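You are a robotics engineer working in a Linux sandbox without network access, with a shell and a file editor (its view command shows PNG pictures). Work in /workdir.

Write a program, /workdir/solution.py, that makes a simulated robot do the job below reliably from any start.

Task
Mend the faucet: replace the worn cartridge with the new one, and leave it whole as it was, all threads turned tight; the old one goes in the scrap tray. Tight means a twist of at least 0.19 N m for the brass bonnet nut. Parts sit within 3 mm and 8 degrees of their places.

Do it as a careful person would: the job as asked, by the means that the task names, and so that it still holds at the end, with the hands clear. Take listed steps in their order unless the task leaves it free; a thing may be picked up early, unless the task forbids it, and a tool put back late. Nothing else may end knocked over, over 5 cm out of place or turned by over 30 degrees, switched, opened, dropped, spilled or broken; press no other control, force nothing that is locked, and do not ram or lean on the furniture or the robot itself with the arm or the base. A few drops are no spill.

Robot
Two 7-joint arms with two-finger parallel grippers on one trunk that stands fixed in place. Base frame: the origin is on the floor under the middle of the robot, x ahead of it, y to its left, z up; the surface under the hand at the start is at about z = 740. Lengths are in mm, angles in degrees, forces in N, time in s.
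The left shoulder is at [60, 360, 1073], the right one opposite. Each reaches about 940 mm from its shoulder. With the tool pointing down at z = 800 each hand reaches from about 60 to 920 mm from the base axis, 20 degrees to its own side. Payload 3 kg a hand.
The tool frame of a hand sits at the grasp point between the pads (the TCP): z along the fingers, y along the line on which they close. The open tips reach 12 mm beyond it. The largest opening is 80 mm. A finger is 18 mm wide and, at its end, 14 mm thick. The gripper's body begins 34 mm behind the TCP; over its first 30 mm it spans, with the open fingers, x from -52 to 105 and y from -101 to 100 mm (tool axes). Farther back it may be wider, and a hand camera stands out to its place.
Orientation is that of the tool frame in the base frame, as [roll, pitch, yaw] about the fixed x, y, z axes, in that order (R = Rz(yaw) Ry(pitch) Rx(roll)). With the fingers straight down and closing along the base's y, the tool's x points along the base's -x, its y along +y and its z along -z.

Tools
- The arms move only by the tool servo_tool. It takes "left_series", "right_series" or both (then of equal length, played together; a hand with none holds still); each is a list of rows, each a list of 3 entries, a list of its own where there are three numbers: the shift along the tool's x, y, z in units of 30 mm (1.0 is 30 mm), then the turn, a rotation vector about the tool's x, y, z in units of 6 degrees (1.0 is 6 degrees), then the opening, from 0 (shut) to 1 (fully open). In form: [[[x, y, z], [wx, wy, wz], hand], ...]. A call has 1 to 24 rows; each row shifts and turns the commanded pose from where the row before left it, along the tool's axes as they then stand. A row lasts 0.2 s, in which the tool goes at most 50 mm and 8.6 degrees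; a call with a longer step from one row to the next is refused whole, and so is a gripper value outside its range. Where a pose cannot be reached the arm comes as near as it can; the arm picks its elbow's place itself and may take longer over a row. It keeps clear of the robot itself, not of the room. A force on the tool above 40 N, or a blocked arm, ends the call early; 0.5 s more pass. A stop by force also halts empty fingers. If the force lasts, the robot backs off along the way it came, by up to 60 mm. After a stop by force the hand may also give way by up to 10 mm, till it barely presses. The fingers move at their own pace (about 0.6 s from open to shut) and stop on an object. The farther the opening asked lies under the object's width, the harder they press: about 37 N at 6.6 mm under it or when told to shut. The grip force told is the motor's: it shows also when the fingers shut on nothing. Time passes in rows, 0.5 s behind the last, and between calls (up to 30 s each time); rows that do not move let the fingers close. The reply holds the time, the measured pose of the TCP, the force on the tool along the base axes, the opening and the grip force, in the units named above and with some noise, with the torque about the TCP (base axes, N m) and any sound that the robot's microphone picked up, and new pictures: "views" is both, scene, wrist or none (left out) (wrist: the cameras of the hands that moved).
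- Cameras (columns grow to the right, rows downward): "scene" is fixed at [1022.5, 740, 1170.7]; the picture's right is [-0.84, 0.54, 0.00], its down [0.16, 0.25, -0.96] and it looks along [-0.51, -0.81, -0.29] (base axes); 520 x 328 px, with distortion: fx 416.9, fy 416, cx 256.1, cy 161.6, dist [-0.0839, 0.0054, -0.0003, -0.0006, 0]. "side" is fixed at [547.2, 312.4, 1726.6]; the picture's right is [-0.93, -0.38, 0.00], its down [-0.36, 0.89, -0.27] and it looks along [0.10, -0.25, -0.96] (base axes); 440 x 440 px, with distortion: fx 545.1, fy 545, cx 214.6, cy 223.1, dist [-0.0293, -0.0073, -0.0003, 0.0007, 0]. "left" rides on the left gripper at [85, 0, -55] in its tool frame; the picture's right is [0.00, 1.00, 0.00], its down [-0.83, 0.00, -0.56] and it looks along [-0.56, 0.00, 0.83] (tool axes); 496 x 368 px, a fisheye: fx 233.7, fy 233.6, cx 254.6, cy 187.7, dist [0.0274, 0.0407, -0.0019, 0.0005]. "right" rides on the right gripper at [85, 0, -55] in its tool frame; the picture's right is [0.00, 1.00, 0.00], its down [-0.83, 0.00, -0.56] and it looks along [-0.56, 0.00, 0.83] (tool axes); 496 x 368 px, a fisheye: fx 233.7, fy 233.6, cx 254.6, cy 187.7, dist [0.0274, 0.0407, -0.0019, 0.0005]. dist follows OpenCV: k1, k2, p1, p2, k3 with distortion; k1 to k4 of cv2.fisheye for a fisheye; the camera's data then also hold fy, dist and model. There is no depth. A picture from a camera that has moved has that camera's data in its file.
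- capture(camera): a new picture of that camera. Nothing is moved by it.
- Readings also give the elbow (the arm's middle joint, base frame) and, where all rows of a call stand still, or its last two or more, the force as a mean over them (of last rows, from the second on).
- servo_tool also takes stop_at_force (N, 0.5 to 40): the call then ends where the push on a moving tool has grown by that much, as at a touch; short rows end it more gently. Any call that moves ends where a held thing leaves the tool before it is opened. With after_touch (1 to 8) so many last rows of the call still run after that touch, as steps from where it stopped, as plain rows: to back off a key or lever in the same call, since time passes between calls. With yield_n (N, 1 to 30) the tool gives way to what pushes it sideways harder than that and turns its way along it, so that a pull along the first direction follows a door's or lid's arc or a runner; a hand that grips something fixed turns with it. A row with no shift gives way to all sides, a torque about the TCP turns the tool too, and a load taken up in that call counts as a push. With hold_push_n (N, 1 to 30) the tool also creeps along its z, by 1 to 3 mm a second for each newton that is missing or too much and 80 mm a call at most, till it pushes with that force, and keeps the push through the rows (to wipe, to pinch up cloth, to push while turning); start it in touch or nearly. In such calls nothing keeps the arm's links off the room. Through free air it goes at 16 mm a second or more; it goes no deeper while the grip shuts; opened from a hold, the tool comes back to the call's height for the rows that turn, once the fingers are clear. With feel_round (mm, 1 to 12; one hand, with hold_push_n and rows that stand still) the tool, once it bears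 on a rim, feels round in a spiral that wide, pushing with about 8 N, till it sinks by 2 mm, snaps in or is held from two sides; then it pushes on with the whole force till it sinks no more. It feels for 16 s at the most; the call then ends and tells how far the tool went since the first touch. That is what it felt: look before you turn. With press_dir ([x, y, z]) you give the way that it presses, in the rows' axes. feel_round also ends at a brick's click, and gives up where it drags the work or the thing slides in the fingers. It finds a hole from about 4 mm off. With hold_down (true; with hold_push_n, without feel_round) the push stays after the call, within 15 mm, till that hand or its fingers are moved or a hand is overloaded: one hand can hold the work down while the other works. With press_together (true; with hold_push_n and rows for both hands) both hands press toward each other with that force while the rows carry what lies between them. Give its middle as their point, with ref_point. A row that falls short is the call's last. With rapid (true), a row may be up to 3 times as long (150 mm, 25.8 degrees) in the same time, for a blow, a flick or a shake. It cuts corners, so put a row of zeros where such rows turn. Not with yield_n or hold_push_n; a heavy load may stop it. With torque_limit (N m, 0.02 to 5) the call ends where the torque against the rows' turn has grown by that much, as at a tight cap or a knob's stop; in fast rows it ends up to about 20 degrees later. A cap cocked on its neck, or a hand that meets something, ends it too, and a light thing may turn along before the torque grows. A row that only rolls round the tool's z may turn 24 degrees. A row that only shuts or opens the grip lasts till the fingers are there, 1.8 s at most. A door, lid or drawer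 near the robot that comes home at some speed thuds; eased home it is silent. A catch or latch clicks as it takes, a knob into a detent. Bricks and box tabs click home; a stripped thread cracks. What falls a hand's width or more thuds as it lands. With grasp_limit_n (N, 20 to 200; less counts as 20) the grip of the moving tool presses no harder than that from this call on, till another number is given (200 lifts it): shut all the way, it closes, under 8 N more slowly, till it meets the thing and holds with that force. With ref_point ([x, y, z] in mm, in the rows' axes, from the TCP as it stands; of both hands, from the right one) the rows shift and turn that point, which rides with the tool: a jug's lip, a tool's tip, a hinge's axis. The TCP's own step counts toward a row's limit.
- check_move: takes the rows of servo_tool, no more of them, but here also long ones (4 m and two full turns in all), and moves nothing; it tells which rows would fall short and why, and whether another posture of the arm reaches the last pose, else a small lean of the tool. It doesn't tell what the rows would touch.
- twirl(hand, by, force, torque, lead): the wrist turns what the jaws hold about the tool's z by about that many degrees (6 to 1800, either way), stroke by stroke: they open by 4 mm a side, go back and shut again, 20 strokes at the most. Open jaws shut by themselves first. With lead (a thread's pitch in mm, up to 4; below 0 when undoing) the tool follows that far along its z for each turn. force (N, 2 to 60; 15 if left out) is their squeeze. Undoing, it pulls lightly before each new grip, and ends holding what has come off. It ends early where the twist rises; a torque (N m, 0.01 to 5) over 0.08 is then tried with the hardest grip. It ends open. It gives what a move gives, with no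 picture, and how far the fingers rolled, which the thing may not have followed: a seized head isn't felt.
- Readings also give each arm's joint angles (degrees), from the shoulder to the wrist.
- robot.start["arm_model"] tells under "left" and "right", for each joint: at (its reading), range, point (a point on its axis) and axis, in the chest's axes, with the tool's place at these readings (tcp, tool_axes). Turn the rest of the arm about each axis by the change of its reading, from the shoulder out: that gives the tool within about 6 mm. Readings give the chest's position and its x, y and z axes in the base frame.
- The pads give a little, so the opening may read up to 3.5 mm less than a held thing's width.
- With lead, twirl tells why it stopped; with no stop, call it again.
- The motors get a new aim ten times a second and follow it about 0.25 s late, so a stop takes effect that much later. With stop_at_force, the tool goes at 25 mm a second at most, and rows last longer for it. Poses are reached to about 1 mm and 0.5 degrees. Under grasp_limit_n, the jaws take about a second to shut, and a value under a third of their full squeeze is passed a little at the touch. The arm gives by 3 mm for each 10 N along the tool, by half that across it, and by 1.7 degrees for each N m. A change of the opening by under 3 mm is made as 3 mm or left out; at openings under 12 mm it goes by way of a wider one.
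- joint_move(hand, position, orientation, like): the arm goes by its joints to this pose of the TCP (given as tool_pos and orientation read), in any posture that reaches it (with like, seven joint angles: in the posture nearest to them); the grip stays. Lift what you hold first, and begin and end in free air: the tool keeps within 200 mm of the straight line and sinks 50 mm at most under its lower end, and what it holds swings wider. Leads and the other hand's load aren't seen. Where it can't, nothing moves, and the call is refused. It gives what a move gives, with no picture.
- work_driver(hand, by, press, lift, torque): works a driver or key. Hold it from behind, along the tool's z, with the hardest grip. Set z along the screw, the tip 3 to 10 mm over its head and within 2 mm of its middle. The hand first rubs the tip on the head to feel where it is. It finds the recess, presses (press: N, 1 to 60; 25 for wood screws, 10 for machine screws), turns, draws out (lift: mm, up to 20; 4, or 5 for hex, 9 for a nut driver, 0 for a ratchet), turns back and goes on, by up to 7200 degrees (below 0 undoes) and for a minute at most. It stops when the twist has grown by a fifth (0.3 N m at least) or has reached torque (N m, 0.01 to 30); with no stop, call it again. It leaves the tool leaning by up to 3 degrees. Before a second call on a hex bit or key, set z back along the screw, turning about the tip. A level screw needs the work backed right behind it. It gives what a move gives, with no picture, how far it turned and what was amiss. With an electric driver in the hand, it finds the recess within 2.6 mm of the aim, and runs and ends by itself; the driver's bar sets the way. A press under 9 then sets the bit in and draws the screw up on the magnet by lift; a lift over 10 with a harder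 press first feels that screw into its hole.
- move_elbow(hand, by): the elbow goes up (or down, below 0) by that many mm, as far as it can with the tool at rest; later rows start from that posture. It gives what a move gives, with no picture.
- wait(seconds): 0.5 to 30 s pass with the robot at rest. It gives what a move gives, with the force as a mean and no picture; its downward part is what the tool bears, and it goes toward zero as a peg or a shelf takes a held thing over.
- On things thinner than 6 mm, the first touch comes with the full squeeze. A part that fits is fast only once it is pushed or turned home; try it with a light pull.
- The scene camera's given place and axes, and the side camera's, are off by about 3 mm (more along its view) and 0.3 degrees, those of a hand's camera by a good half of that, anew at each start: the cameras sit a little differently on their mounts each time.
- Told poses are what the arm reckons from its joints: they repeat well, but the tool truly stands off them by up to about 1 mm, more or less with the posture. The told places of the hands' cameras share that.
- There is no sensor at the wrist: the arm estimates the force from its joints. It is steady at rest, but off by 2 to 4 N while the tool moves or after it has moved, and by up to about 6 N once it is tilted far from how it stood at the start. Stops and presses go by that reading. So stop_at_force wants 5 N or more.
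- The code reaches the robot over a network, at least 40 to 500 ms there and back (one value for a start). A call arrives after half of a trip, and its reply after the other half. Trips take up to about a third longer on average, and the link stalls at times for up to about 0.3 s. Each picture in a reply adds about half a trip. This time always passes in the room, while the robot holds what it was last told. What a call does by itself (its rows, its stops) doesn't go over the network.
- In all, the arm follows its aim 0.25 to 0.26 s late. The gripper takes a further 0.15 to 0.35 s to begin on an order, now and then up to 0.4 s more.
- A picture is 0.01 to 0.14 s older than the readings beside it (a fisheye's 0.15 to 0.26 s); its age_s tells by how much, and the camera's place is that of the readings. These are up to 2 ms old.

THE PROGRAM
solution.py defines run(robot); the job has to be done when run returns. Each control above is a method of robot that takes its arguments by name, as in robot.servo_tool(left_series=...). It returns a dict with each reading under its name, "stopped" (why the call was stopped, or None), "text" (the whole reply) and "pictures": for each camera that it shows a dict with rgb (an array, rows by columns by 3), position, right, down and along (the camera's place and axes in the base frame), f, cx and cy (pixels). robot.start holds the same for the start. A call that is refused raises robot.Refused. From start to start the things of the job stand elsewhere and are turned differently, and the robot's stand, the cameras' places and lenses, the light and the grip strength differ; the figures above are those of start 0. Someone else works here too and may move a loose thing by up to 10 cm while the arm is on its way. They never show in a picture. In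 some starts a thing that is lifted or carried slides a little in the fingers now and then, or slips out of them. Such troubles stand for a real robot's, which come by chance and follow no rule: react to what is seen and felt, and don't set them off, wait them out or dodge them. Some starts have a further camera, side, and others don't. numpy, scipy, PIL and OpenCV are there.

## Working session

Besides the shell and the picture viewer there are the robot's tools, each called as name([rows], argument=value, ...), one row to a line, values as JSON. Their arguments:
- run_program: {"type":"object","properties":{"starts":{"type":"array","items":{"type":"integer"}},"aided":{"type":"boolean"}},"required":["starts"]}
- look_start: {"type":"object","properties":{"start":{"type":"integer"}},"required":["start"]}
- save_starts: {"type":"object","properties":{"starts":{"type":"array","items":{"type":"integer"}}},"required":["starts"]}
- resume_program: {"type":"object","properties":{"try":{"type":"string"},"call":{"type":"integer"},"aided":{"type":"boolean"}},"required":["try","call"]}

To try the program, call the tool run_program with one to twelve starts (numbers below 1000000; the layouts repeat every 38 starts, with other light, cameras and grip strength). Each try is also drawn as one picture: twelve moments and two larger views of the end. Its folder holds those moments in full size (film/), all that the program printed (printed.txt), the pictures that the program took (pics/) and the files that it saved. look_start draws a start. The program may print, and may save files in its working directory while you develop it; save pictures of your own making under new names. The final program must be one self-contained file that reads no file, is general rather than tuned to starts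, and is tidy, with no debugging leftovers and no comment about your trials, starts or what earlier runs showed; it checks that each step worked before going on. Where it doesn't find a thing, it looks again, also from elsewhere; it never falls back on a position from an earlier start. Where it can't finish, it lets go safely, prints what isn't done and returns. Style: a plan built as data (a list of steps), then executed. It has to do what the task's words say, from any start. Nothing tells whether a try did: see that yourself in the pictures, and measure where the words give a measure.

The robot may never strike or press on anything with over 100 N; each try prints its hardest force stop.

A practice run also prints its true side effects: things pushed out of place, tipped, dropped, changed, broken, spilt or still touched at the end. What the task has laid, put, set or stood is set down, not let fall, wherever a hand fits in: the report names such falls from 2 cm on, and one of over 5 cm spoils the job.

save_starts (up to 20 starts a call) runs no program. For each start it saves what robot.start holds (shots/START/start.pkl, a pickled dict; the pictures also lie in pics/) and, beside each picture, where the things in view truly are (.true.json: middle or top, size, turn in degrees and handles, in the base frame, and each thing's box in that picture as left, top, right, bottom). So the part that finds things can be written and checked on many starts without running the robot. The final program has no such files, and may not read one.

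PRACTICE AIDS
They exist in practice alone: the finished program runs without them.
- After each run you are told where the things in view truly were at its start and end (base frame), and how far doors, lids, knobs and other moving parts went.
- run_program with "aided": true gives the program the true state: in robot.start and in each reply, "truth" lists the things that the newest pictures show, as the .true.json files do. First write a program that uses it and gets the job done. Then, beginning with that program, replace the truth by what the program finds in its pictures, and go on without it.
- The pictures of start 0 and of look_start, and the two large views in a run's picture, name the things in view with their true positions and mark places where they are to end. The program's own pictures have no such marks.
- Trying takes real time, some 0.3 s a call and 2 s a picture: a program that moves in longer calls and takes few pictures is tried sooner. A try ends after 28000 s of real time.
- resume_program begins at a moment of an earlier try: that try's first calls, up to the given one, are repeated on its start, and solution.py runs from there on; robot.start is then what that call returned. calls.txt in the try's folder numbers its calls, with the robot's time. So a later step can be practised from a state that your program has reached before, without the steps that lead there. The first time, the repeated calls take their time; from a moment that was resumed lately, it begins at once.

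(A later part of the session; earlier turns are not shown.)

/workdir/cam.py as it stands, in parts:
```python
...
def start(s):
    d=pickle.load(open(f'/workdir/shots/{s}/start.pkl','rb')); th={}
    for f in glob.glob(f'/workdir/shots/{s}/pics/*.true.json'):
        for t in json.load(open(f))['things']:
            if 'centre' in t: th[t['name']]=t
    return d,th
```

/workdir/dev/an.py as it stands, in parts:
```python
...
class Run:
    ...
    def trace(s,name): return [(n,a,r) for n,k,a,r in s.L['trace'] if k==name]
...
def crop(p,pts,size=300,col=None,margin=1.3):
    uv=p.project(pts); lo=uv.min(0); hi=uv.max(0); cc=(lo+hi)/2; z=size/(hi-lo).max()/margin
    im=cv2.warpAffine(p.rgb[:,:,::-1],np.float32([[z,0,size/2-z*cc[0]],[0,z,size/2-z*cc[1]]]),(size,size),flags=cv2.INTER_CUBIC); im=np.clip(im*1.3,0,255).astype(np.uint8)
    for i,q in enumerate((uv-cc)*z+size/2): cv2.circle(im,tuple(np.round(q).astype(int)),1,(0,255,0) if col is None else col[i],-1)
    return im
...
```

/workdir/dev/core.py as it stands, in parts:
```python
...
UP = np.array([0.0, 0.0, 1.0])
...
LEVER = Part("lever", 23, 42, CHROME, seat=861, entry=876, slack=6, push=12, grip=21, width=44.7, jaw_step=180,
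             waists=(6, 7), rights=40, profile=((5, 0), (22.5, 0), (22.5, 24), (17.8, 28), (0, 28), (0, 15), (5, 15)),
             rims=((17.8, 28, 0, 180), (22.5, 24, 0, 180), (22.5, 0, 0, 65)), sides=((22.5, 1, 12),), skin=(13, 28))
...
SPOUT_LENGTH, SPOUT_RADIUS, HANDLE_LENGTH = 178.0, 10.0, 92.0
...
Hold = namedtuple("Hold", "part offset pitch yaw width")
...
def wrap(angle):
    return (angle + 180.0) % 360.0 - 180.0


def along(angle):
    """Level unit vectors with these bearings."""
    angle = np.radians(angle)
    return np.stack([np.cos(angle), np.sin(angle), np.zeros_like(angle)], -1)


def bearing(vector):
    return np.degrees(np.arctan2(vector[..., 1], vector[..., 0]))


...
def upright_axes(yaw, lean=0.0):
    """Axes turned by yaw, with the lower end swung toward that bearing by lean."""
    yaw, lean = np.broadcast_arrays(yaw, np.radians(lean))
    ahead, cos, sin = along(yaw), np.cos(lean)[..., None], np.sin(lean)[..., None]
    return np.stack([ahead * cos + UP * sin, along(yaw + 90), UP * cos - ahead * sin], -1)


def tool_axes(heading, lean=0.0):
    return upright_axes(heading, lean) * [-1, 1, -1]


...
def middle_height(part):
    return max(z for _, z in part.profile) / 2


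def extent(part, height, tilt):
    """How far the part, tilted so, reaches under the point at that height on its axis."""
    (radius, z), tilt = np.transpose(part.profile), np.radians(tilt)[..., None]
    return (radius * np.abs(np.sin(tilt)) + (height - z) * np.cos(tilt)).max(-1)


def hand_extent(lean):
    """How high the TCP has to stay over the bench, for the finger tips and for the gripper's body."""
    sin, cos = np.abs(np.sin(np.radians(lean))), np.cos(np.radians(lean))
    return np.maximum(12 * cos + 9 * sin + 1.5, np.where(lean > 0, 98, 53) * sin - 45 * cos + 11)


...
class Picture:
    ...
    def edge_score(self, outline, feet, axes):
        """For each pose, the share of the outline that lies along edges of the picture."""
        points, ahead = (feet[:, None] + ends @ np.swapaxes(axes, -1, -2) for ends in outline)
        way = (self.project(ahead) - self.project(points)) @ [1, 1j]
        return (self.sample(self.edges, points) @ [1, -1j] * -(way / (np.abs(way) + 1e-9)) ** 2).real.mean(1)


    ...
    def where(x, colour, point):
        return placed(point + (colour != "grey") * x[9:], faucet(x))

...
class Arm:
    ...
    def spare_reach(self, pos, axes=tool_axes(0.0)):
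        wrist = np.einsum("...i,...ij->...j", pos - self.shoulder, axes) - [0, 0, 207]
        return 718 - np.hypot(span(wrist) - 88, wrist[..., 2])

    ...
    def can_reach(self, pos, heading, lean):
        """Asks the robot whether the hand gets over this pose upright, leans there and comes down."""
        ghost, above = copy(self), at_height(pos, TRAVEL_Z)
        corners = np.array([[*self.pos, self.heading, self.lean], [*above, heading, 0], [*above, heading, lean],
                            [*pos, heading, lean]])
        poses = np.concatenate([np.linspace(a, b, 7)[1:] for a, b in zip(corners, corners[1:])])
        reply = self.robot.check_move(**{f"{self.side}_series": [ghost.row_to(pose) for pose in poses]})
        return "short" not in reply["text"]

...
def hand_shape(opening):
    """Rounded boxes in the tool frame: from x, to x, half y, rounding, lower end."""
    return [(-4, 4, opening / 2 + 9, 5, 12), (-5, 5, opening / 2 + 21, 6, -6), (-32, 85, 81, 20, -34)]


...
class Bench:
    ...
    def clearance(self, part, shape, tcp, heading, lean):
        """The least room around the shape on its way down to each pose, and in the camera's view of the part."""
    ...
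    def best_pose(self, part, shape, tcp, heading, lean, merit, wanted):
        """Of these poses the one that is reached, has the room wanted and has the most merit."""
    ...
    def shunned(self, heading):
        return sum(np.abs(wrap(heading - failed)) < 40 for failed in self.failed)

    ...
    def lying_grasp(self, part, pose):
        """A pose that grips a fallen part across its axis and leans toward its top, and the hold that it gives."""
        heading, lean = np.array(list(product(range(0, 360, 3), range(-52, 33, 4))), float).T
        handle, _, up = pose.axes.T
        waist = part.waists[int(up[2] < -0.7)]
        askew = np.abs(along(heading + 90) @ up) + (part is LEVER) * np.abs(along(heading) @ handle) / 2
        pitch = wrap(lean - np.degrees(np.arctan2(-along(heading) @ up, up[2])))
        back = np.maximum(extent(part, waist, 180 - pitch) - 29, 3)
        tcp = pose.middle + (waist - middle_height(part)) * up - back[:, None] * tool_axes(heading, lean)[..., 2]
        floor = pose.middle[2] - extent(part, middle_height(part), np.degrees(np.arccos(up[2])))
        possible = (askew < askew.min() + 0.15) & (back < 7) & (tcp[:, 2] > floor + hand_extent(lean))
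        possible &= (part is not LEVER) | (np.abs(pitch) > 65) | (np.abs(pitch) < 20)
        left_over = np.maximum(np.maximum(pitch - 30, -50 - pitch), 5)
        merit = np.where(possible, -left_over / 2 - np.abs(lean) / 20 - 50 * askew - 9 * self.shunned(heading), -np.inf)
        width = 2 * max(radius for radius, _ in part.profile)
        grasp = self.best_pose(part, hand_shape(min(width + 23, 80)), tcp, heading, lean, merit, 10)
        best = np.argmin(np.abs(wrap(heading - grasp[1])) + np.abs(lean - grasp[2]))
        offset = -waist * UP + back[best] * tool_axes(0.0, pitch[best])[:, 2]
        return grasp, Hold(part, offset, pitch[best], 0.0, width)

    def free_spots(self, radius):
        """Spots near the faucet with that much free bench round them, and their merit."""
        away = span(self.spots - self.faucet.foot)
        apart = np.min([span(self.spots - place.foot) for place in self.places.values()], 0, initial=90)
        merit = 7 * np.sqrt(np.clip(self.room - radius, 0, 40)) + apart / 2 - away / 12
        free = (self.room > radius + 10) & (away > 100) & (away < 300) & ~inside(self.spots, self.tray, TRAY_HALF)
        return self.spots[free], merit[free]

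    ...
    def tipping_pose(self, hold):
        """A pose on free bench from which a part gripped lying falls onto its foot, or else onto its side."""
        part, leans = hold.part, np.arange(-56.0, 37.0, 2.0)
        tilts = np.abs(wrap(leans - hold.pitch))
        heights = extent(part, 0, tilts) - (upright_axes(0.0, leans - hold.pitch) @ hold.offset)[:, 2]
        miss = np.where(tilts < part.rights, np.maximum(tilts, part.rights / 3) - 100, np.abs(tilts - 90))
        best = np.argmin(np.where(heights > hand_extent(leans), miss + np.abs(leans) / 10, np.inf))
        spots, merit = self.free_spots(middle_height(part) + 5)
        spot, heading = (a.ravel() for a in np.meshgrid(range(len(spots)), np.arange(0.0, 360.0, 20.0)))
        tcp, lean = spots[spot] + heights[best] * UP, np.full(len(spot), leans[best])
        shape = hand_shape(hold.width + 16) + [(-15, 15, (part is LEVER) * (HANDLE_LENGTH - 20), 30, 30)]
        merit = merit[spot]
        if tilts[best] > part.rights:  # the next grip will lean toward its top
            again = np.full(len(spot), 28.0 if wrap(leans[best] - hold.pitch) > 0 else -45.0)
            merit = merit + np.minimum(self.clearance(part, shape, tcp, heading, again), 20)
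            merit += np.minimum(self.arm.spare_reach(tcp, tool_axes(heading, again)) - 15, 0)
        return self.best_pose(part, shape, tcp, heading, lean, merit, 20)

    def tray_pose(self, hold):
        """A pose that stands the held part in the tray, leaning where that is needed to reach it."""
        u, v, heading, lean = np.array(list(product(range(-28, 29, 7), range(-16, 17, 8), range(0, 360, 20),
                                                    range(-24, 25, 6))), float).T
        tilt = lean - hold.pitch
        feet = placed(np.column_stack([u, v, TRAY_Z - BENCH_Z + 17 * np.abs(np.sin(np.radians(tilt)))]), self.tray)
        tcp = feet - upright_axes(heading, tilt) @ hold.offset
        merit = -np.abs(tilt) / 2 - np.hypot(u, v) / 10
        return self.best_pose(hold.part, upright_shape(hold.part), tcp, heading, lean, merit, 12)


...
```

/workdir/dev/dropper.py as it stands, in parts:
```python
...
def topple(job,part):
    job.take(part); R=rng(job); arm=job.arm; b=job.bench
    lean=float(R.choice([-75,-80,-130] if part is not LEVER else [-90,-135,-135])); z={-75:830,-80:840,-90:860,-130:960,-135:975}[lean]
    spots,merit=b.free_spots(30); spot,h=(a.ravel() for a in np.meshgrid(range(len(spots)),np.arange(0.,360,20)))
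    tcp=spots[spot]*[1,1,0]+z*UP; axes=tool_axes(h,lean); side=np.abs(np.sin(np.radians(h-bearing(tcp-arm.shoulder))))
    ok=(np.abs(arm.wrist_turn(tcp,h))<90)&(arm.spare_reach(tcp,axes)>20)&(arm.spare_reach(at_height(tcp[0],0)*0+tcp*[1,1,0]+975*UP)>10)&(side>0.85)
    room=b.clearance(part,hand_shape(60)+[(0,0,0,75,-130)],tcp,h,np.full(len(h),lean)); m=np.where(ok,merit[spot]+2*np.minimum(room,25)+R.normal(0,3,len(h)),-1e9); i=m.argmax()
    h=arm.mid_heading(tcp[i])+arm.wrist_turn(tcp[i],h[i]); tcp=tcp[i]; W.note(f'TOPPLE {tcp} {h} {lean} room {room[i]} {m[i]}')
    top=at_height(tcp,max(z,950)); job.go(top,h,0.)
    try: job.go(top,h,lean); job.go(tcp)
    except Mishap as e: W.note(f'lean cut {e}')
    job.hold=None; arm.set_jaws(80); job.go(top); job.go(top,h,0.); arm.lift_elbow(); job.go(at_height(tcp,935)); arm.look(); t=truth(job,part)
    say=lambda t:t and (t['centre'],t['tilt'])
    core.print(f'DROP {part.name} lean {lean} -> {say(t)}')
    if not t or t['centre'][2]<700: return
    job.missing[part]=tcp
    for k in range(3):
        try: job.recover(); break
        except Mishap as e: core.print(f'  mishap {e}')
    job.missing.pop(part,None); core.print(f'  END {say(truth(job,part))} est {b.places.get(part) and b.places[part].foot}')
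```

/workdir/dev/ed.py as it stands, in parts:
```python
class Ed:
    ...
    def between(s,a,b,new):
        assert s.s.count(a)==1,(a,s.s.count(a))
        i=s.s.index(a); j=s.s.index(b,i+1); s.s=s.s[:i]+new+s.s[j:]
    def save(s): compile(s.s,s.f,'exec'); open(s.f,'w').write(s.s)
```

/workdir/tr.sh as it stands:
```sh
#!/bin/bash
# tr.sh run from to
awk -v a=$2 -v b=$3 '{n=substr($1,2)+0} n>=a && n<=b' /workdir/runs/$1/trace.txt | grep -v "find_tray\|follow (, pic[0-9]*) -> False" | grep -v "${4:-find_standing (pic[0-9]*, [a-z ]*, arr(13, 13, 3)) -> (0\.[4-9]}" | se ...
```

```bash
cd /workdir; python - <<'E'
from dev.ed import Ed
e=Ed()
e.between('''        askew = np.abs(along(heading + 90) @ up) + (part''','''        width = 2 * max(''','''        yaw = bearing(handle) - heading if part is LEVER and up[2] < -0.7 else np.full_like(heading, 90)
        askew, skew = np.abs(along(heading + 90) @ up), np.abs(yaw % 180 - 90)
        pitch = wrap(lean - np.degrees(np.arctan2(-along(heading) @ up, up[2])))
        back = np.maximum(extent(part, waist, 180 - pitch) - 29, 3)
        tcp = pose.middle + (waist - middle_height(part)) * up - back[:, None] * tool_axes(heading, lean)[..., 2]
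        floor = pose.middle[2] - extent(part, middle_height(part), np.degrees(np.arccos(up[2])))
        possible = (askew < 0.2) & (back < 7) & (tcp[:, 2] > floor + hand_extent(lean))
        possible &= (part is not LEVER) | (np.abs(np.abs(pitch) - 42) > 22)  # the fingers pass the handle
        left_over = np.where(skew < 12, np.maximum(np.maximum(pitch - 30, -50 - pitch), 5) + skew, 160 + np.abs(lean))
        merit = np.where(possible, -left_over / 2 - np.abs(lean) / 20 - 30 * askew - 9 * self.shunned(heading), -np.inf)
''')
e.rep('''Hold(part, offset, pitch[best], 0.0, width)''','''Hold(part, offset, pitch[best], yaw[best], width)''')
e.between('''        part, leans = hold.part, np.arange(-56''','''    def tray_pose(''','''        part, leans, skew = hold.part, np.arange(-56.0, 37.0, 2.0), hold.yaw % 180 - 90
        tilts = wrap(leans - hold.pitch)
        heights = extent(part, 0, tilts) - (upright_axes(0.0, tilts) @ hold.offset)[:, 2]
        miss = np.where(abs(tilts) < part.rights, np.maximum(abs(tilts), part.rights / 3) - 100, abs(abs(tilts) - 90))
        if abs(skew) >= 12:  # the lever's handle would be in the way, so it is only moved
            miss = -abs(tilts)
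        best = np.argmin(np.where(heights > hand_extent(leans), miss + abs(leans) / 10, np.inf))
        spots, merit = self.free_spots(middle_height(part) + 5)
        spot, heading = (a.ravel() for a in np.meshgrid(range(len(spots)), np.arange(0.0, 360.0, 20.0)))
        tcp, lean, merit = spots[spot] + heights[best] * UP, np.full(len(spot), leans[best]), merit[spot]
        x, y, _ = 15 + np.abs(along(hold.yaw)) * (part is LEVER) * (HANDLE_LENGTH - 35)
        hand = hand_shape(hold.width + 16)
        if abs(tilts[best]) > part.rights:  # the next grip will lean toward its top
            again = heading + skew, np.full(len(spot), 28.0 if tilts[best] > 0 else -45.0)
            merit = merit + np.minimum(self.clearance(part, hand, tcp, *again), 20)
            merit += np.minimum(self.arm.spare_reach(tcp, tool_axes(*again)) - 15, 0)
        return self.best_pose(part, hand + [(-x, x, y, 22, 30)], tcp, heading, lean, merit, 20)

''')
e.save()
s=open('/workdir/dev/dropper.py').read()
s=s.replace('''    job.missing[part]=tcp
''','''    b.pending=tcp
def fix(job,part):
    b=job.bench; say=lambda t:t and (t['centre'],t['tilt'])
    if getattr(b,'pending',None) is None: return
    job.missing[part]=b.pending; b.pending=None
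''')
open('/workdir/dev/dropper.py','w').write(s)
E
cat > solution.py <<'E'
import sys; sys.path.insert(0,'/workdir/dev')
import wrap as W, dropper, core as C
def run(robot): W.run(robot,steps=1,extra=[(f'{f.__name__} {p.name}',f,p) for p in (C.LEVER,C.DOME,C.NEW) for f in (dropper.topple,dropper.fix)])
E
```

```text
(no output)
```

run_program(starts=[9,12,21], aided=true)

```text
start 9: the program ran to its end; ended at 1359 s after 504 calls; force stops 0; side effects: none; picture: runs/037_start9/film.png
truly, at the start (base frame, mm): new cartridge middle [510.0, -20.0, 777.0], turned -27.0 degrees; faucet lever middle [644.0, -35.0, 879.0], turned -135.0 degrees; chrome dome middle [619.0, -60.0, 834.0], turned -135.0 degrees; scrap tray top [717.0, 122.0, 744.0], turned -132.0 degrees; blue liner tile middle [745.0, 250.0, 748.0], turned -45.0 degrees; scrap tray middle [717.0, 122.0, 752.0], turned -132.0 degrees; green tile middle [764.0, 320.0, 745.0], turned -135.0 degrees; patterned tile middle [820.0, 264.0, 745.0], turned 45.0 degrees; green tile middle [820.0, 376.0, 745.0], turned -135.0 degrees; blue liner tile middle [841.0, 155.0, 748.0], turned -45.0 degrees
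truly, at the end (base frame, mm): new cartridge middle [542.0, -239.0, 756.0], turned 113.0 degrees; faucet lever middle [592.0, -145.0, 758.0], turned 171.0 degrees; brass bonnet nut middle [619.0, -60.0, 833.0], turned -135.0 degrees; chrome dome middle [498.0, -122.0, 764.0], turned 143.0 degrees; worn cartridge middle [620.0, -61.0, 839.0], turned -135.0 degrees; scrap tray top [717.0, 122.0, 744.0], turned -132.0 degrees
[43] DROP lever lean -135.0 -> ([592.0, -145.0, 758.0], 90)
[59]   mishap there is no room for the hand with the lever
[227]   mishap the lever is not to be seen
[395]   mishap the lever is not to be seen
[395]   END ([592.0, -145.0, 758.0], 90) est None
[412] DROP dome lean -80.0 -> ([457.0, -60.0, 768.0], 90)
[461]   END ([498.0, -122.0, 764.0], 0) est [ 497.92 -121.77  740.  ]
[484] DROP new cartridge lean -130.0 -> ([542.0, -239.0, 756.0], 90)
[493]   mishap the arm was stopped (out of reach)
[503]   mishap the arm was stopped (out of reach)
[504]   mishap the arm was stopped (out of reach)
[504]   END ([542.0, -239.0, 756.0], 90) est None
[504] The faucet is mended.

start 12: the program ran to its end; ended at 250 s after 131 calls; force stops 0; side effects: none; picture: runs/037_start12/film.png
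truly, at the start (base frame, mm): new cartridge middle [597.0, -69.0, 777.0], turned 156.0 degrees; faucet lever middle [714.0, -106.0, 879.0], turned -135.0 degrees; chrome dome middle [689.0, -131.0, 834.0], turned -135.0 degrees; scrap tray top [700.0, 50.0, 744.0], turned -131.0 degrees; scrap tray middle [700.0, 50.0, 752.0], turned -131.0 degrees
truly, at the end (base frame, mm): 
[43] DROP lever lean -135.0 -> ([570.0, -249.0, 754.0], 174)
[63]   mishap something is in the way of the hand
[76]   mishap something is in the way of the hand
[89]   mishap something is in the way of the hand
[89]   END ([571.0, -248.0, 754.0], 174) est None
[107] DROP dome lean -80.0 -> None
[131] DROP new cartridge lean -130.0 -> None
[131] The faucet is mended.

start 21: the program ran to its end; ended at 153 s after 92 calls; force stops 0; side effects: none; picture: runs/037_start21/film.png
truly, at the start (base frame, mm): new cartridge middle [525.0, -183.0, 777.0], turned -38.0 degrees; faucet lever middle [714.0, -106.0, 879.0], turned -135.0 degrees; chrome dome middle [689.0, -131.0, 834.0], turned -135.0 degrees; scrap tray top [665.0, 14.0, 744.0], turned -141.0 degrees; scrap tray middle [665.0, 14.0, 752.0], turned -141.0 degrees; blue liner tile middle [816.0, 180.0, 748.0], turned -45.0 degrees; green tile middle [835.0, 250.0, 745.0], turned -135.0 degrees; patterned tile middle [891.0, 194.0, 745.0], turned 45.0 degrees; blue liner tile middle [911.0, 84.0, 748.0], turned -45.0 degrees; green tile middle [891.0, 305.0, 745.0], turned -135.0 degrees; long white tile middle [965.0, 119.0, 745.0], turned -45.0 degrees; patterned tile middle [947.0, 250.0, 745.0], turned -135.0 degrees
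truly, at the end (base frame, mm): 
[43] DROP lever lean -135.0 -> ([529.0, -17.0, 760.0], 0)
[51]   END ([529.0, -17.0, 760.0], 0) est [512.48 -47.57 740.  ]
[68] DROP dome lean -80.0 -> None
[92] DROP new cartridge lean -75.0 -> None
[92] The faucet is mended.
```

```bash
cd /workdir; ./tr.sh 037_start9 43 80 "mv[0-9]" | cut -c1-260 | head -20; echo ....; ./tr.sh 037_start9 484 504 "xxxx" | cut -c1-220 | head -30; echo ....; ./tr.sh 037_start12 50 64 | cut -c1-260
```

```text
[43] PRINT DROP lever lean -135.0 -> ([592.0, -145.0, 758.0], 90)
[43] STEP fix lever
[43] > stand_up (, lever)
[43] > locate (, lever)
[51] find_lying ((pic45, pic47, pic49, pic51), lever) -> (0.36, Pose([ 559.45 -133.64  761.5 ] tilt89 top>-99 x[ 0.97 -0.15 -0.19])) 5.3s
[59] find_lying ((pic53, pic55, pic57, pic59), lever) -> (0.37, Pose([ 559.07 -133.4   761.78] tilt90 top>-100 x[ 0.97 -0.17 -0.17])) 2.2s
[59] > tip (, lever, Pose([ 559.07 -133.4   761.78] tilt90 top>-100 x[ 0.97 -0.17 -0.17]))
[59] PRINT   mishap there is no room for the hand with the lever
[59] > stand_up (, lever)
[59] > locate (, lever)
[67] find_lying ((pic61, pic63, pic65, pic67), lever) -> (0.32, Pose([ 559.21 -133.68  761.47] tilt89 top>-96 x[ 0.95 -0.1  -0.29])) 4.9s
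[75] find_lying ((pic69, pic71, pic73, pic75), lever) -> (0.32, Pose([ 558.98 -133.42  761.81] tilt90 top>-100 x[ 0.92 -0.16 -0.35])) 2.0s
....
[484] PRINT DROP new cartridge lean -130.0 -> ([542.0, -239.0, 756.0], 90)
[484] STEP fix new cartridge
[484] > stand_up (, new cartridge)
[484] > locate (, new cartridge)
[485]    mv12 t1320.7 [598.1, -232.4, 934.8] [-179.8, 0.2, -47.5] F[-0.2, 0.5, 0.7] Tz-0.03 g80.0   
[487]    mv15 t1324.6 [605.1, -173.7, 934.9] [-179.9, 0.0, 45.6] F[-0.5, 0.5, -0.1] Tz-0.01 g80.0   
[489]    mv14 t1328.3 [540.4, -171.0, 935.2] [179.8, 0.0, 132.2] F[-1.2, -0.2, -0.2] Tz-0.21 g80.0   
[491]    mv14 t1332.0 [537.5, -233.6, 934.9] [179.8, 0.1, -141.2] F[-1.0, 1.4, 0.1] Tz-0.15 g80.0   
[492] find_lying ((pic486, pic488, pic490, pic492), new cartridge) -> (0.56, Pose([ 541.55 -238.18  756.72] tilt89 top>-157 x[-0.09  0.25  0.96])) 1.4s
[492] > tip (, new cartridge, Pose([ 541.55 -238.18  756.72] tilt89 top>-157 x[-0.09  0.25  0.96]))
[492] best_pose (, new cartridge, , 10) -> ([ 546.85 -235.86  759.35], 18.00, 24.00)
[492] lying_grasp (, new cartridge, Pose([ 541.55 -238.18  756.72] tilt89 top>-157 x[-0.09  0.25  0.96])) -> (([ 546.85 -235.86  759.35], 18.00, 24.00), Hold(new cartridge,[ -2.72  -0.   -31.26],p-65.
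[493]    mv6 t1335.5 [500.8, -249.3, 935.5] [-179.7, 13.5, -153.0] F[0.4, 0.4, 0.4] Tz-0.16 g58.0   
[493] PRINT   mishap the arm was stopped (out of reach)
[493] > stand_up (, new cartridge)
[493] > locate (, new cartridge)
[494]    mv5 t1337.7 [506.7, -266.1, 934.3] [180.0, -0.1, -144.4] F[0.7, 2.2, -1.3] Tz-0.16 g58.0   
[496]    mv14 t1341.4 [512.9, -202.9, 934.7] [179.8, -0.1, 129.0] F[-0.9, 1.1, -0.4] Tz-0.06 g58.0   
[498]    mv14 t1345.0 [576.8, -209.5, 934.3] [-179.9, 0.0, 42.3] F[-0.5, -0.1, -0.4] Tz-0.15 g58.0   
[500]    mv15 t1349.0 [562.3, -262.6, 935.3] [179.9, 0.2, -51.1] F[1.1, 1.3, -0.6] Tz-0.13 g58.0   
[501] find_lying ((pic495, pic497, pic499, pic501), new cartridge) -> (0.58, Pose([ 541.67 -238.16  756.58] tilt90 top>-158 x[ 0.01 -0.02  1.  ])) 1.4s
[501] > tip (, new cartridge, Pose([ 541.67 -238.16  756.58] tilt90 top>-158 x[ 0.01 -0.02  1.  ]))
[501] best_pose (, new cartridge, , 10) -> ([ 546.98 -235.86  759.28], 18.00, 24.00)
[501] lying_grasp (, new cartridge, Pose([ 541.67 -238.16  756.58] tilt90 top>-158 x[ 0.01 -0.02  1.  ])) -> (([ 546.98 -235.86  759.28], 18.00, 24.00), Hold(new cartridge,[ -2.73  -0.   -31.23],p-65.
[502]    mv24 t1356.1 [499.2, -260.6, 935.1] [179.9, 17.0, 124.9] F[-0.5, 1.6, 1.2] Tz-0.19 g58.0   
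[503]    mv11 t1358.3 [479.0, -260.3, 935.0] [-179.9, 22.4, 178.5] F[-0.8, 0.8, 1.8] Tz-0.04 g58.0   
[503] PRINT   mishap the arm was stopped (out of reach)
[503] > stand_up (, new cartridge)
[503] > locate (, new cartridge)
[504]    mv8 t1359.4 [484.2, -261.7, 935.1] [179.8, 17.6, -174.5] F[0.5, 1.6, 0.5] Tz-0.22 g58.0   
....
[50]    mv14 t82.7 [542.9, -136.0, 935.4] [-179.8, 0.2, 114.9] F[-1.5, -0.9, -1.9] Tz-0.21 g79.6   
[51] find_lying ((pic45, pic47, pic49, pic51), lever) -> (0.35, Pose([ 605.93 -262.84  754.21] tilt179 top>-18 x[-0.9   0.45 -0.01])) 5.3s
[52]    mv5 t89.7 [597.4, -218.7, 934.5] [-179.9, -0.2, 104.7] F[-0.4, 0.2, 0.5] Tz-0.25 g79.6   
[54]    mv14 t93.1 [561.2, -269.9, 934.9] [179.8, -0.1, -169.9] F[1.3, 0.1, -1.0] Tz-0.17 g79.6   
[56]    mv14 t96.6 [613.8, -307.2, 935.0] [-180.0, -0.1, -84.8] F[-2.5, -1.3, -0.6] Tz-0.18 g79.6   
[58]    mv15 t100.3 [650.3, -254.9, 935.6] [179.9, -0.1, 10.0] F[-1.3, -2.9, 0.4] Tz-0.17 g79.6   
[59] find_lying ((pic53, pic55, pic57, pic59), lever) -> (0.35, Pose([ 603.53 -263.57  755.29] tilt178 top>-165 x[-0.94  0.33  0.03])) 2.3s
[59] > tip (, lever, Pose([ 603.53 -263.57  755.29] tilt178 top>-165 x[-0.94  0.33  0.03]))
[59] best_pose (, lever, , 10) -> ([ 603.44 -264.29  765.17], 69.00, 16.00)
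[59] lying_grasp (, lever, Pose([ 603.53 -263.57  755.29] tilt178 top>-165 x[-0.94  0.33  0.03])) -> (([ 603.44 -264.29  765.17], 69.00, 16.00), Hold(lever,[-0.88 -0.   -4.13],p-163.0,y91.6))
[60]    mv18 t107.0 [586.0, -309.8, 935.3] [-179.9, 16.1, -111.0] F[2.5, -1.8, 0.9] Tz-0.16 g67.7   
[61]    mv3 t108.1 [595.0, -286.5, 847.1] [-179.9, 16.1, -110.8] F[-0.4, 0.6, 0.4] Tz-0.21 g67.7   
[62]    mv22 t113.2 [602.8, -265.7, 768.7] [-180.0, 16.1, -110.9] F[-0.1, -1.4, -0.4] Tz-0.19 g67.7 {'saf': 7} STOP row 22 : force 
[63]    mv1 t114.2 [603.0, -265.4, 768.8] [-180.0, 16.1, -110.9] F[0.5, -1.7, -1.7] Tz-0.21 g67.7 {'saf': 7} STOP row 1 : force 
[63] PRINT   mishap something is in the way of the hand
[63] > stand_up (, lever)
[63] > locate (, lever)
[64]    mv5 t115.8 [585.8, -309.7, 934.7] [-179.9, 16.1, -110.9] F[-1.1, -0.4, -2.3] Tz-0.27 g67.7   
```

View /workdir/runs/037_start9/film.png

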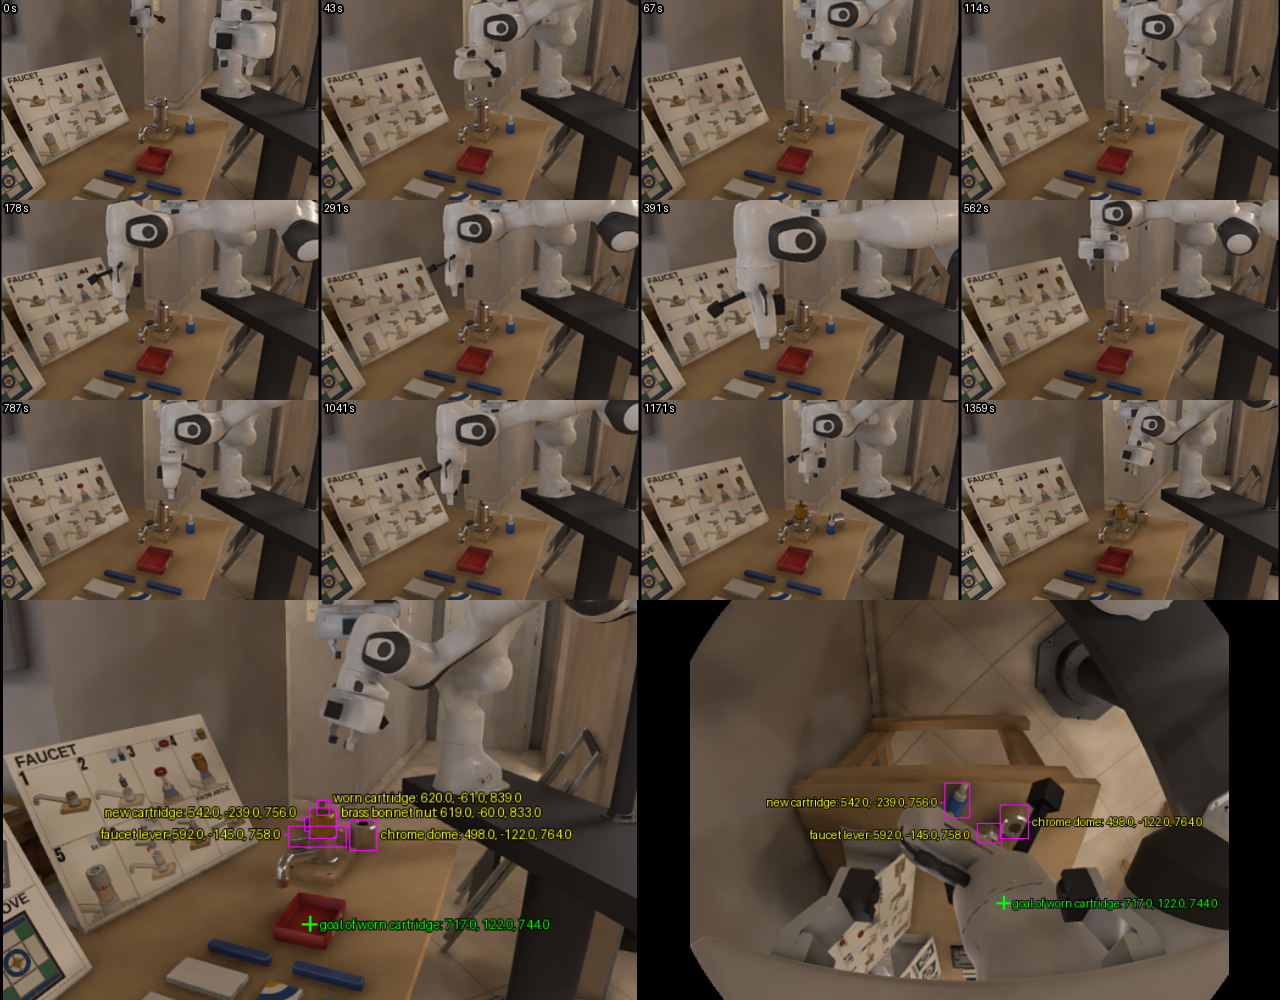

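```bash
cd /workdir; cat > solution.py <<'E'
def run(robot):
    print(robot.start['right_tool_pos'], robot.start['left_tool_pos'])
    for c in ('right','left','scene','side'):
        try: robot.capture(camera=c)
        except robot.Refused: pass
E
python - <<'E'
from dev.an import *
L=Run('037_start9').L
for n in (493,503): print([l for l in L['calls'][n-1][2]['text'].split('\n') if 'reach' in l])
for name,k,rep in L['calls']:
    if name=='check_move': print(repr(rep['text'][:600])); 
print(Run('037_start12').L['side'])
E
./tr.sh 037_start9 420 461 "mv[0-9]\{2\}" | cut -c1-240
```

```text
['left hand out of reach, approached as far as the arm can: row 4 (row 4: the arm would meet the other arm; short by 14.0 mm and 6.0 degrees)']
['left hand out of reach, approached as far as the arm can: row 8 (row 8: the arm would meet the other arm; short by 2.0 mm and 5.0 degrees)']
'every row is in reach'
'every row is in reach'
'every row is in reach'
right
[420] find_lying ((pic414, pic416, pic418, pic420), dome) -> (0.37, Pose([456.85 -60.2  767.84] tilt89 top>179 x[0.02 0.04 1.  ])) 8.1s
[421]    mv5 t1191.9 [423.7, -90.4, 935.3] [180.0, 0.1, -141.1] F[-0.3, 1.2, -0.6] Tz0.02 g80.0   
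[428] find_lying ((pic422, pic424, pic426, pic428), dome) -> (0.42, Pose([456.   -59.98 767.82] tilt87 top>178 x[0.06 0.06 1.  ])) 2.3s
[428] > tip (, dome, Pose([456.   -59.98 767.82] tilt87 top>178 x[0.06 0.06 1.  ]))
[429]    check_move None every row is in reach
[429] best_pose (, dome, , 10) -> ([447.43 -59.68 770.74], -3.00, 32.00)
[429] lying_grasp (, dome, Pose([456.   -59.98 767.82] tilt87 top>178 x[0.06 0.06 1.  ])) -> (([447.43 -59.68 770.74], -3.00, 32.00), Hold(dome,[ -2.46  -0.   -32.72],p-54.9,y90.0))
[431]    mv6 t1213.2 [447.0, -60.4, 935.4] [180.0, 0.0, 177.1] F[-0.5, 0.1, -1.4] Tz-0.21 g80.0   
[432]    mv6 t1215.0 [447.7, -59.7, 934.7] [-179.9, 32.2, 176.8] F[-0.5, 0.0, 0.8] Tz-0.06 g80.0   
[433]    mv3 t1216.6 [447.0, -59.7, 847.0] [179.9, 31.7, 176.8] F[-1.0, -0.4, 1.4] Tz-0.2 g80.0   
[435]    mv1 t1223.2 [447.8, -59.8, 771.7] [-179.9, 32.0, 177.0] F[-1.1, -1.2, 2.5] Tz-0.03 g55.2   
[435] > let_down ()
[436]    mv5 t1225.0 [447.2, -59.9, 936.2] [-180.0, 32.0, 177.0] F[-1.0, 0.0, 1.2] Tz-0.19 g55.2   
[437]    mv5 t1226.7 [446.7, -59.6, 935.1] [179.9, 0.0, 176.9] F[-1.2, 1.4, -1.4] Tz-0.14 g55.2   
[438]    check_move None every row is in reach
[438] best_pose (, dome, , 20) -> ([ 499.14 -119.83  777.9 ], -140.00, -44.00)
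[440]    mv7 t1233.5 [499.1, -120.1, 935.5] [179.6, -44.0, 40.2] F[-2.7, -0.6, 1.3] Tz-0.14 g55.2   
[441] find_standing (pic441, new cartridge) -> (0.72, [509.72 -14.76 740.  ])
[441] follow (, pic441) -> True
[442]    check_move None every row is in reach
[442] best_pose (, dome, , 20) -> ([ 499.14 -119.83  777.9 ], -140.00, -44.00)
[443]    mv6 t1236.2 [499.3, -120.2, 935.7] [179.8, -0.2, 39.8] F[0.9, 0.2, -0.7] Tz-0.13 g55.2   
[444]    mv1 t1237.0 [499.1, -120.4, 934.5] [-179.7, 0.0, 39.8] F[-0.3, -0.2, -0.3] Tz-0.11 g55.2   
[445]    mv7 t1239.1 [499.2, -119.4, 934.9] [179.8, -44.1, 40.5] F[-1.2, 0.2, 0.9] Tz-0.01 g55.2   
[446] find_standing (pic446, new cartridge) -> (0.67, [509.56 -14.68 740.  ])
[447]    mv2 t1240.5 [499.2, -120.0, 873.0] [-179.8, -43.7, 39.7] F[-2.6, -0.7, 1.1] Tz-0.18 g55.2   
[449]    mv8 t1247.7 [499.0, -120.1, 779.9] [179.8, -43.9, 40.0] F[-1.2, -0.7, 1.6] Tz-0.14 g55.2 {'saf': 7} STOP row 6 : force 
[450]    mv1 t1248.9 [499.0, -120.1, 779.9] [179.8, -43.9, 40.0] F[-1.1, -0.6, 1.3] Tz-0.15 g68.0   
[451]    mv6 t1250.8 [499.0, -120.1, 779.9] [179.8, -43.9, 40.0] F[-1.0, -0.8, 1.3] Tz-0.18 g68.0   
[451] > locate (, dome)
[452]    mv5 t1252.4 [498.7, -119.9, 934.4] [179.9, -43.8, 39.9] F[-0.9, -0.8, 0.6] Tz-0.03 g68.0   
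[453]    mv6 t1254.3 [499.3, -119.8, 935.7] [179.7, -0.3, 40.1] F[-1.0, 0.7, -0.6] Tz-0.05 g68.0   
[461] find_lying ((pic455, pic457, pic459, pic461), dome) -> (0.42, Pose([ 497.92 -121.77  763.1 ] tilt0 top>-23 x[ 1.    0.03 -0.01])) 8.2s
[461] PRINT   END ([498.0, -122.0, 764.0], 0) est [ 497.92 -121.77  740.  ]
[461] STEP topple new cartridge
[461] > take (, new cartridge)
[461] > read_yaw (, new cartridge)
```

resume_program(try="037_start12", call=63, aided=true)

```text
start 12: the program ran to its end; ended at 115 s after 4 calls; force stops 0; side effects: none; picture: runs/038_start12/film.png
truly, at the start (base frame, mm): new cartridge middle [597.0, -69.0, 777.0], turned 156.0 degrees; faucet lever middle [714.0, -106.0, 879.0], turned -135.0 degrees; chrome dome middle [689.0, -131.0, 834.0], turned -135.0 degrees; scrap tray top [700.0, 50.0, 744.0], turned -131.0 degrees; scrap tray middle [700.0, 50.0, 752.0], turned -131.0 degrees
truly, at the end (base frame, mm): new cartridge middle [597.0, -69.0, 777.0], turned 156.0 degrees; faucet lever middle [571.0, -248.0, 754.0], turned -24.0 degrees; brass bonnet nut middle [689.0, -131.0, 833.0], turned -135.0 degrees; chrome dome middle [689.0, -131.0, 834.0], turned -135.0 degrees; worn cartridge middle [691.0, -132.0, 839.0], turned -135.0 degrees; scrap tray top [700.0, 50.0, 744.0], turned -131.0 degrees; scrap tray middle [700.0, 50.0, 752.0], turned -131.0 degrees; faucet leaflet middle [1004.0, -258.0, 873.0], turned -145.0 degrees
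[603.1, -265.6, 768.9] [399.6, 360.7, 1120.0]
```

```bash
cd /workdir; ls runs/038_start12/pics | tail -8; python - <<'E'
from dev.an import *
f=sorted(glob.glob('runs/038_start12/pics/*right.png'))[-1]
a=cv2.resize(cv2.imread(f),None,fx=1.6,fy=1.6,interpolation=cv2.INTER_CUBIC)
r=Run('037_start9'); ims=[]
for n in (53,55,57,59):
    ims.append(crop(r.pic(n),np.array([585,-140,760])+np.array(list(product([-1,1],[-1,1],[0])))*55,294,margin=1.1))
b=np.vstack([np.hstack(ims[:2]),np.hstack(ims[2:])])
cv2.imwrite('view/f.png',np.hstack([np.clip(a[:588]*1.3,0,255).astype(np.uint8),b]))
E
```

```text
082_right.json
082_right.png
083_left.json
083_left.png
084_scene.json
084_scene.png
085_side.json
085_side.png
```

View /workdir/view/f.png

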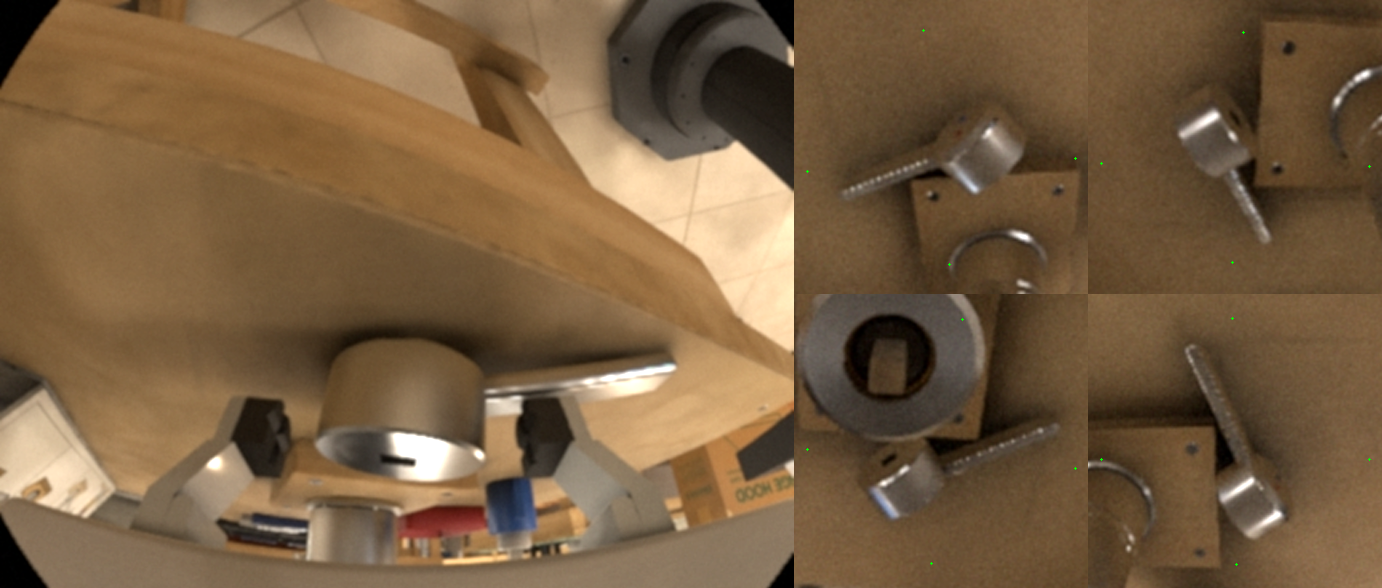

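```bash
cd /workdir; cat > t31.py <<'E'
from dev.an import *
sets=[('037_start9',(45,47,49,51,53,55,57,59),51),('037_start12',(45,47,49,51,53,55,57,59),59),('037_start21',(45,47,49,51),51),('036_start9',(44,46,48,50,52,54,56,58),58)]
D=[]
for name,ns,n in sets:
    r=Run(name); pose=[x for m,a,x in r.trace('find_lying') if m==n][0][1]; D.append(([r.pic(k) for k in ns],pose))
def edge(P,pose,y,z0,z1,roll):
    pts=np.linspace([28,y,z0-14],[88,y,z1-14],25); A=pose.axes@upright_axes(roll)
    return np.mean([p.edge_score((pts,pts+(pts[1]-pts[0])/25),pose.middle[None],A[None])[0] for p in P])
# scan single edges for the lever on its side and upside down
for (P,pose),s in zip(D,sets):
    print(s[0],pose.axes[:,0],np.degrees(np.arccos(pose.axes[2,2])))
    res=[]
    for z0,z1,th,w,roll in product(np.arange(20,29,1.),np.arange(32,41,1.5),(2,3,4),(7,8.5),(-6,-3,0,3,6)):
        res.append((np.mean([edge(P[:4],pose,sy*w,z0+sz*th,z1+sz*th,float(roll)) for sy in(1,-1) for sz in (1,-1)]),z0,z1,th,w,roll))
    print(np.array(sorted(res)[-4:]))
E
time python t31.py
```

```text
037_start9 [ 0.97 -0.15 -0.19] 89.4248265121923
[[ 0.48 22.   36.5   4.    7.    3.  ]
 [ 0.5  22.   35.    4.    8.5   3.  ]
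 [ 0.54 23.   35.    4.    7.    3.  ]
 [ 0.56 22.   35.    4.    7.    3.  ]]
037_start12 [-0.94  0.33  0.03] 178.2288688900634
[[ 0.33 28.   39.5   2.    8.5   6.  ]
 [ 0.33 20.   32.    4.    7.    3.  ]
 [ 0.34 21.   32.    2.    8.5   3.  ]
 [ 0.34 20.   32.    2.    8.5   3.  ]]
037_start21 [0.48 0.88 0.01] 2.792207808060107
[[ 0.4 28.  33.5  2.   8.5  0. ]
 [ 0.4 27.  36.5  2.   8.5  0. ]
 [ 0.4 27.  38.   2.   8.5  0. ]
 [ 0.4 26.  38.   2.   8.5  0. ]]
036_start9 [0.63 0.78 0.02] 178.4055871364553
[[ 0.29 21.   32.    4.    8.5   3.  ]
 [ 0.3  20.   32.    2.    8.5   3.  ]
 [ 0.3  20.   32.    3.    8.5   3.  ]
 [ 0.31 20.   32.    4.    8.5   3.  ]]
real	0m12.088s
user	0m11.839s
sys	0m0.270s
```

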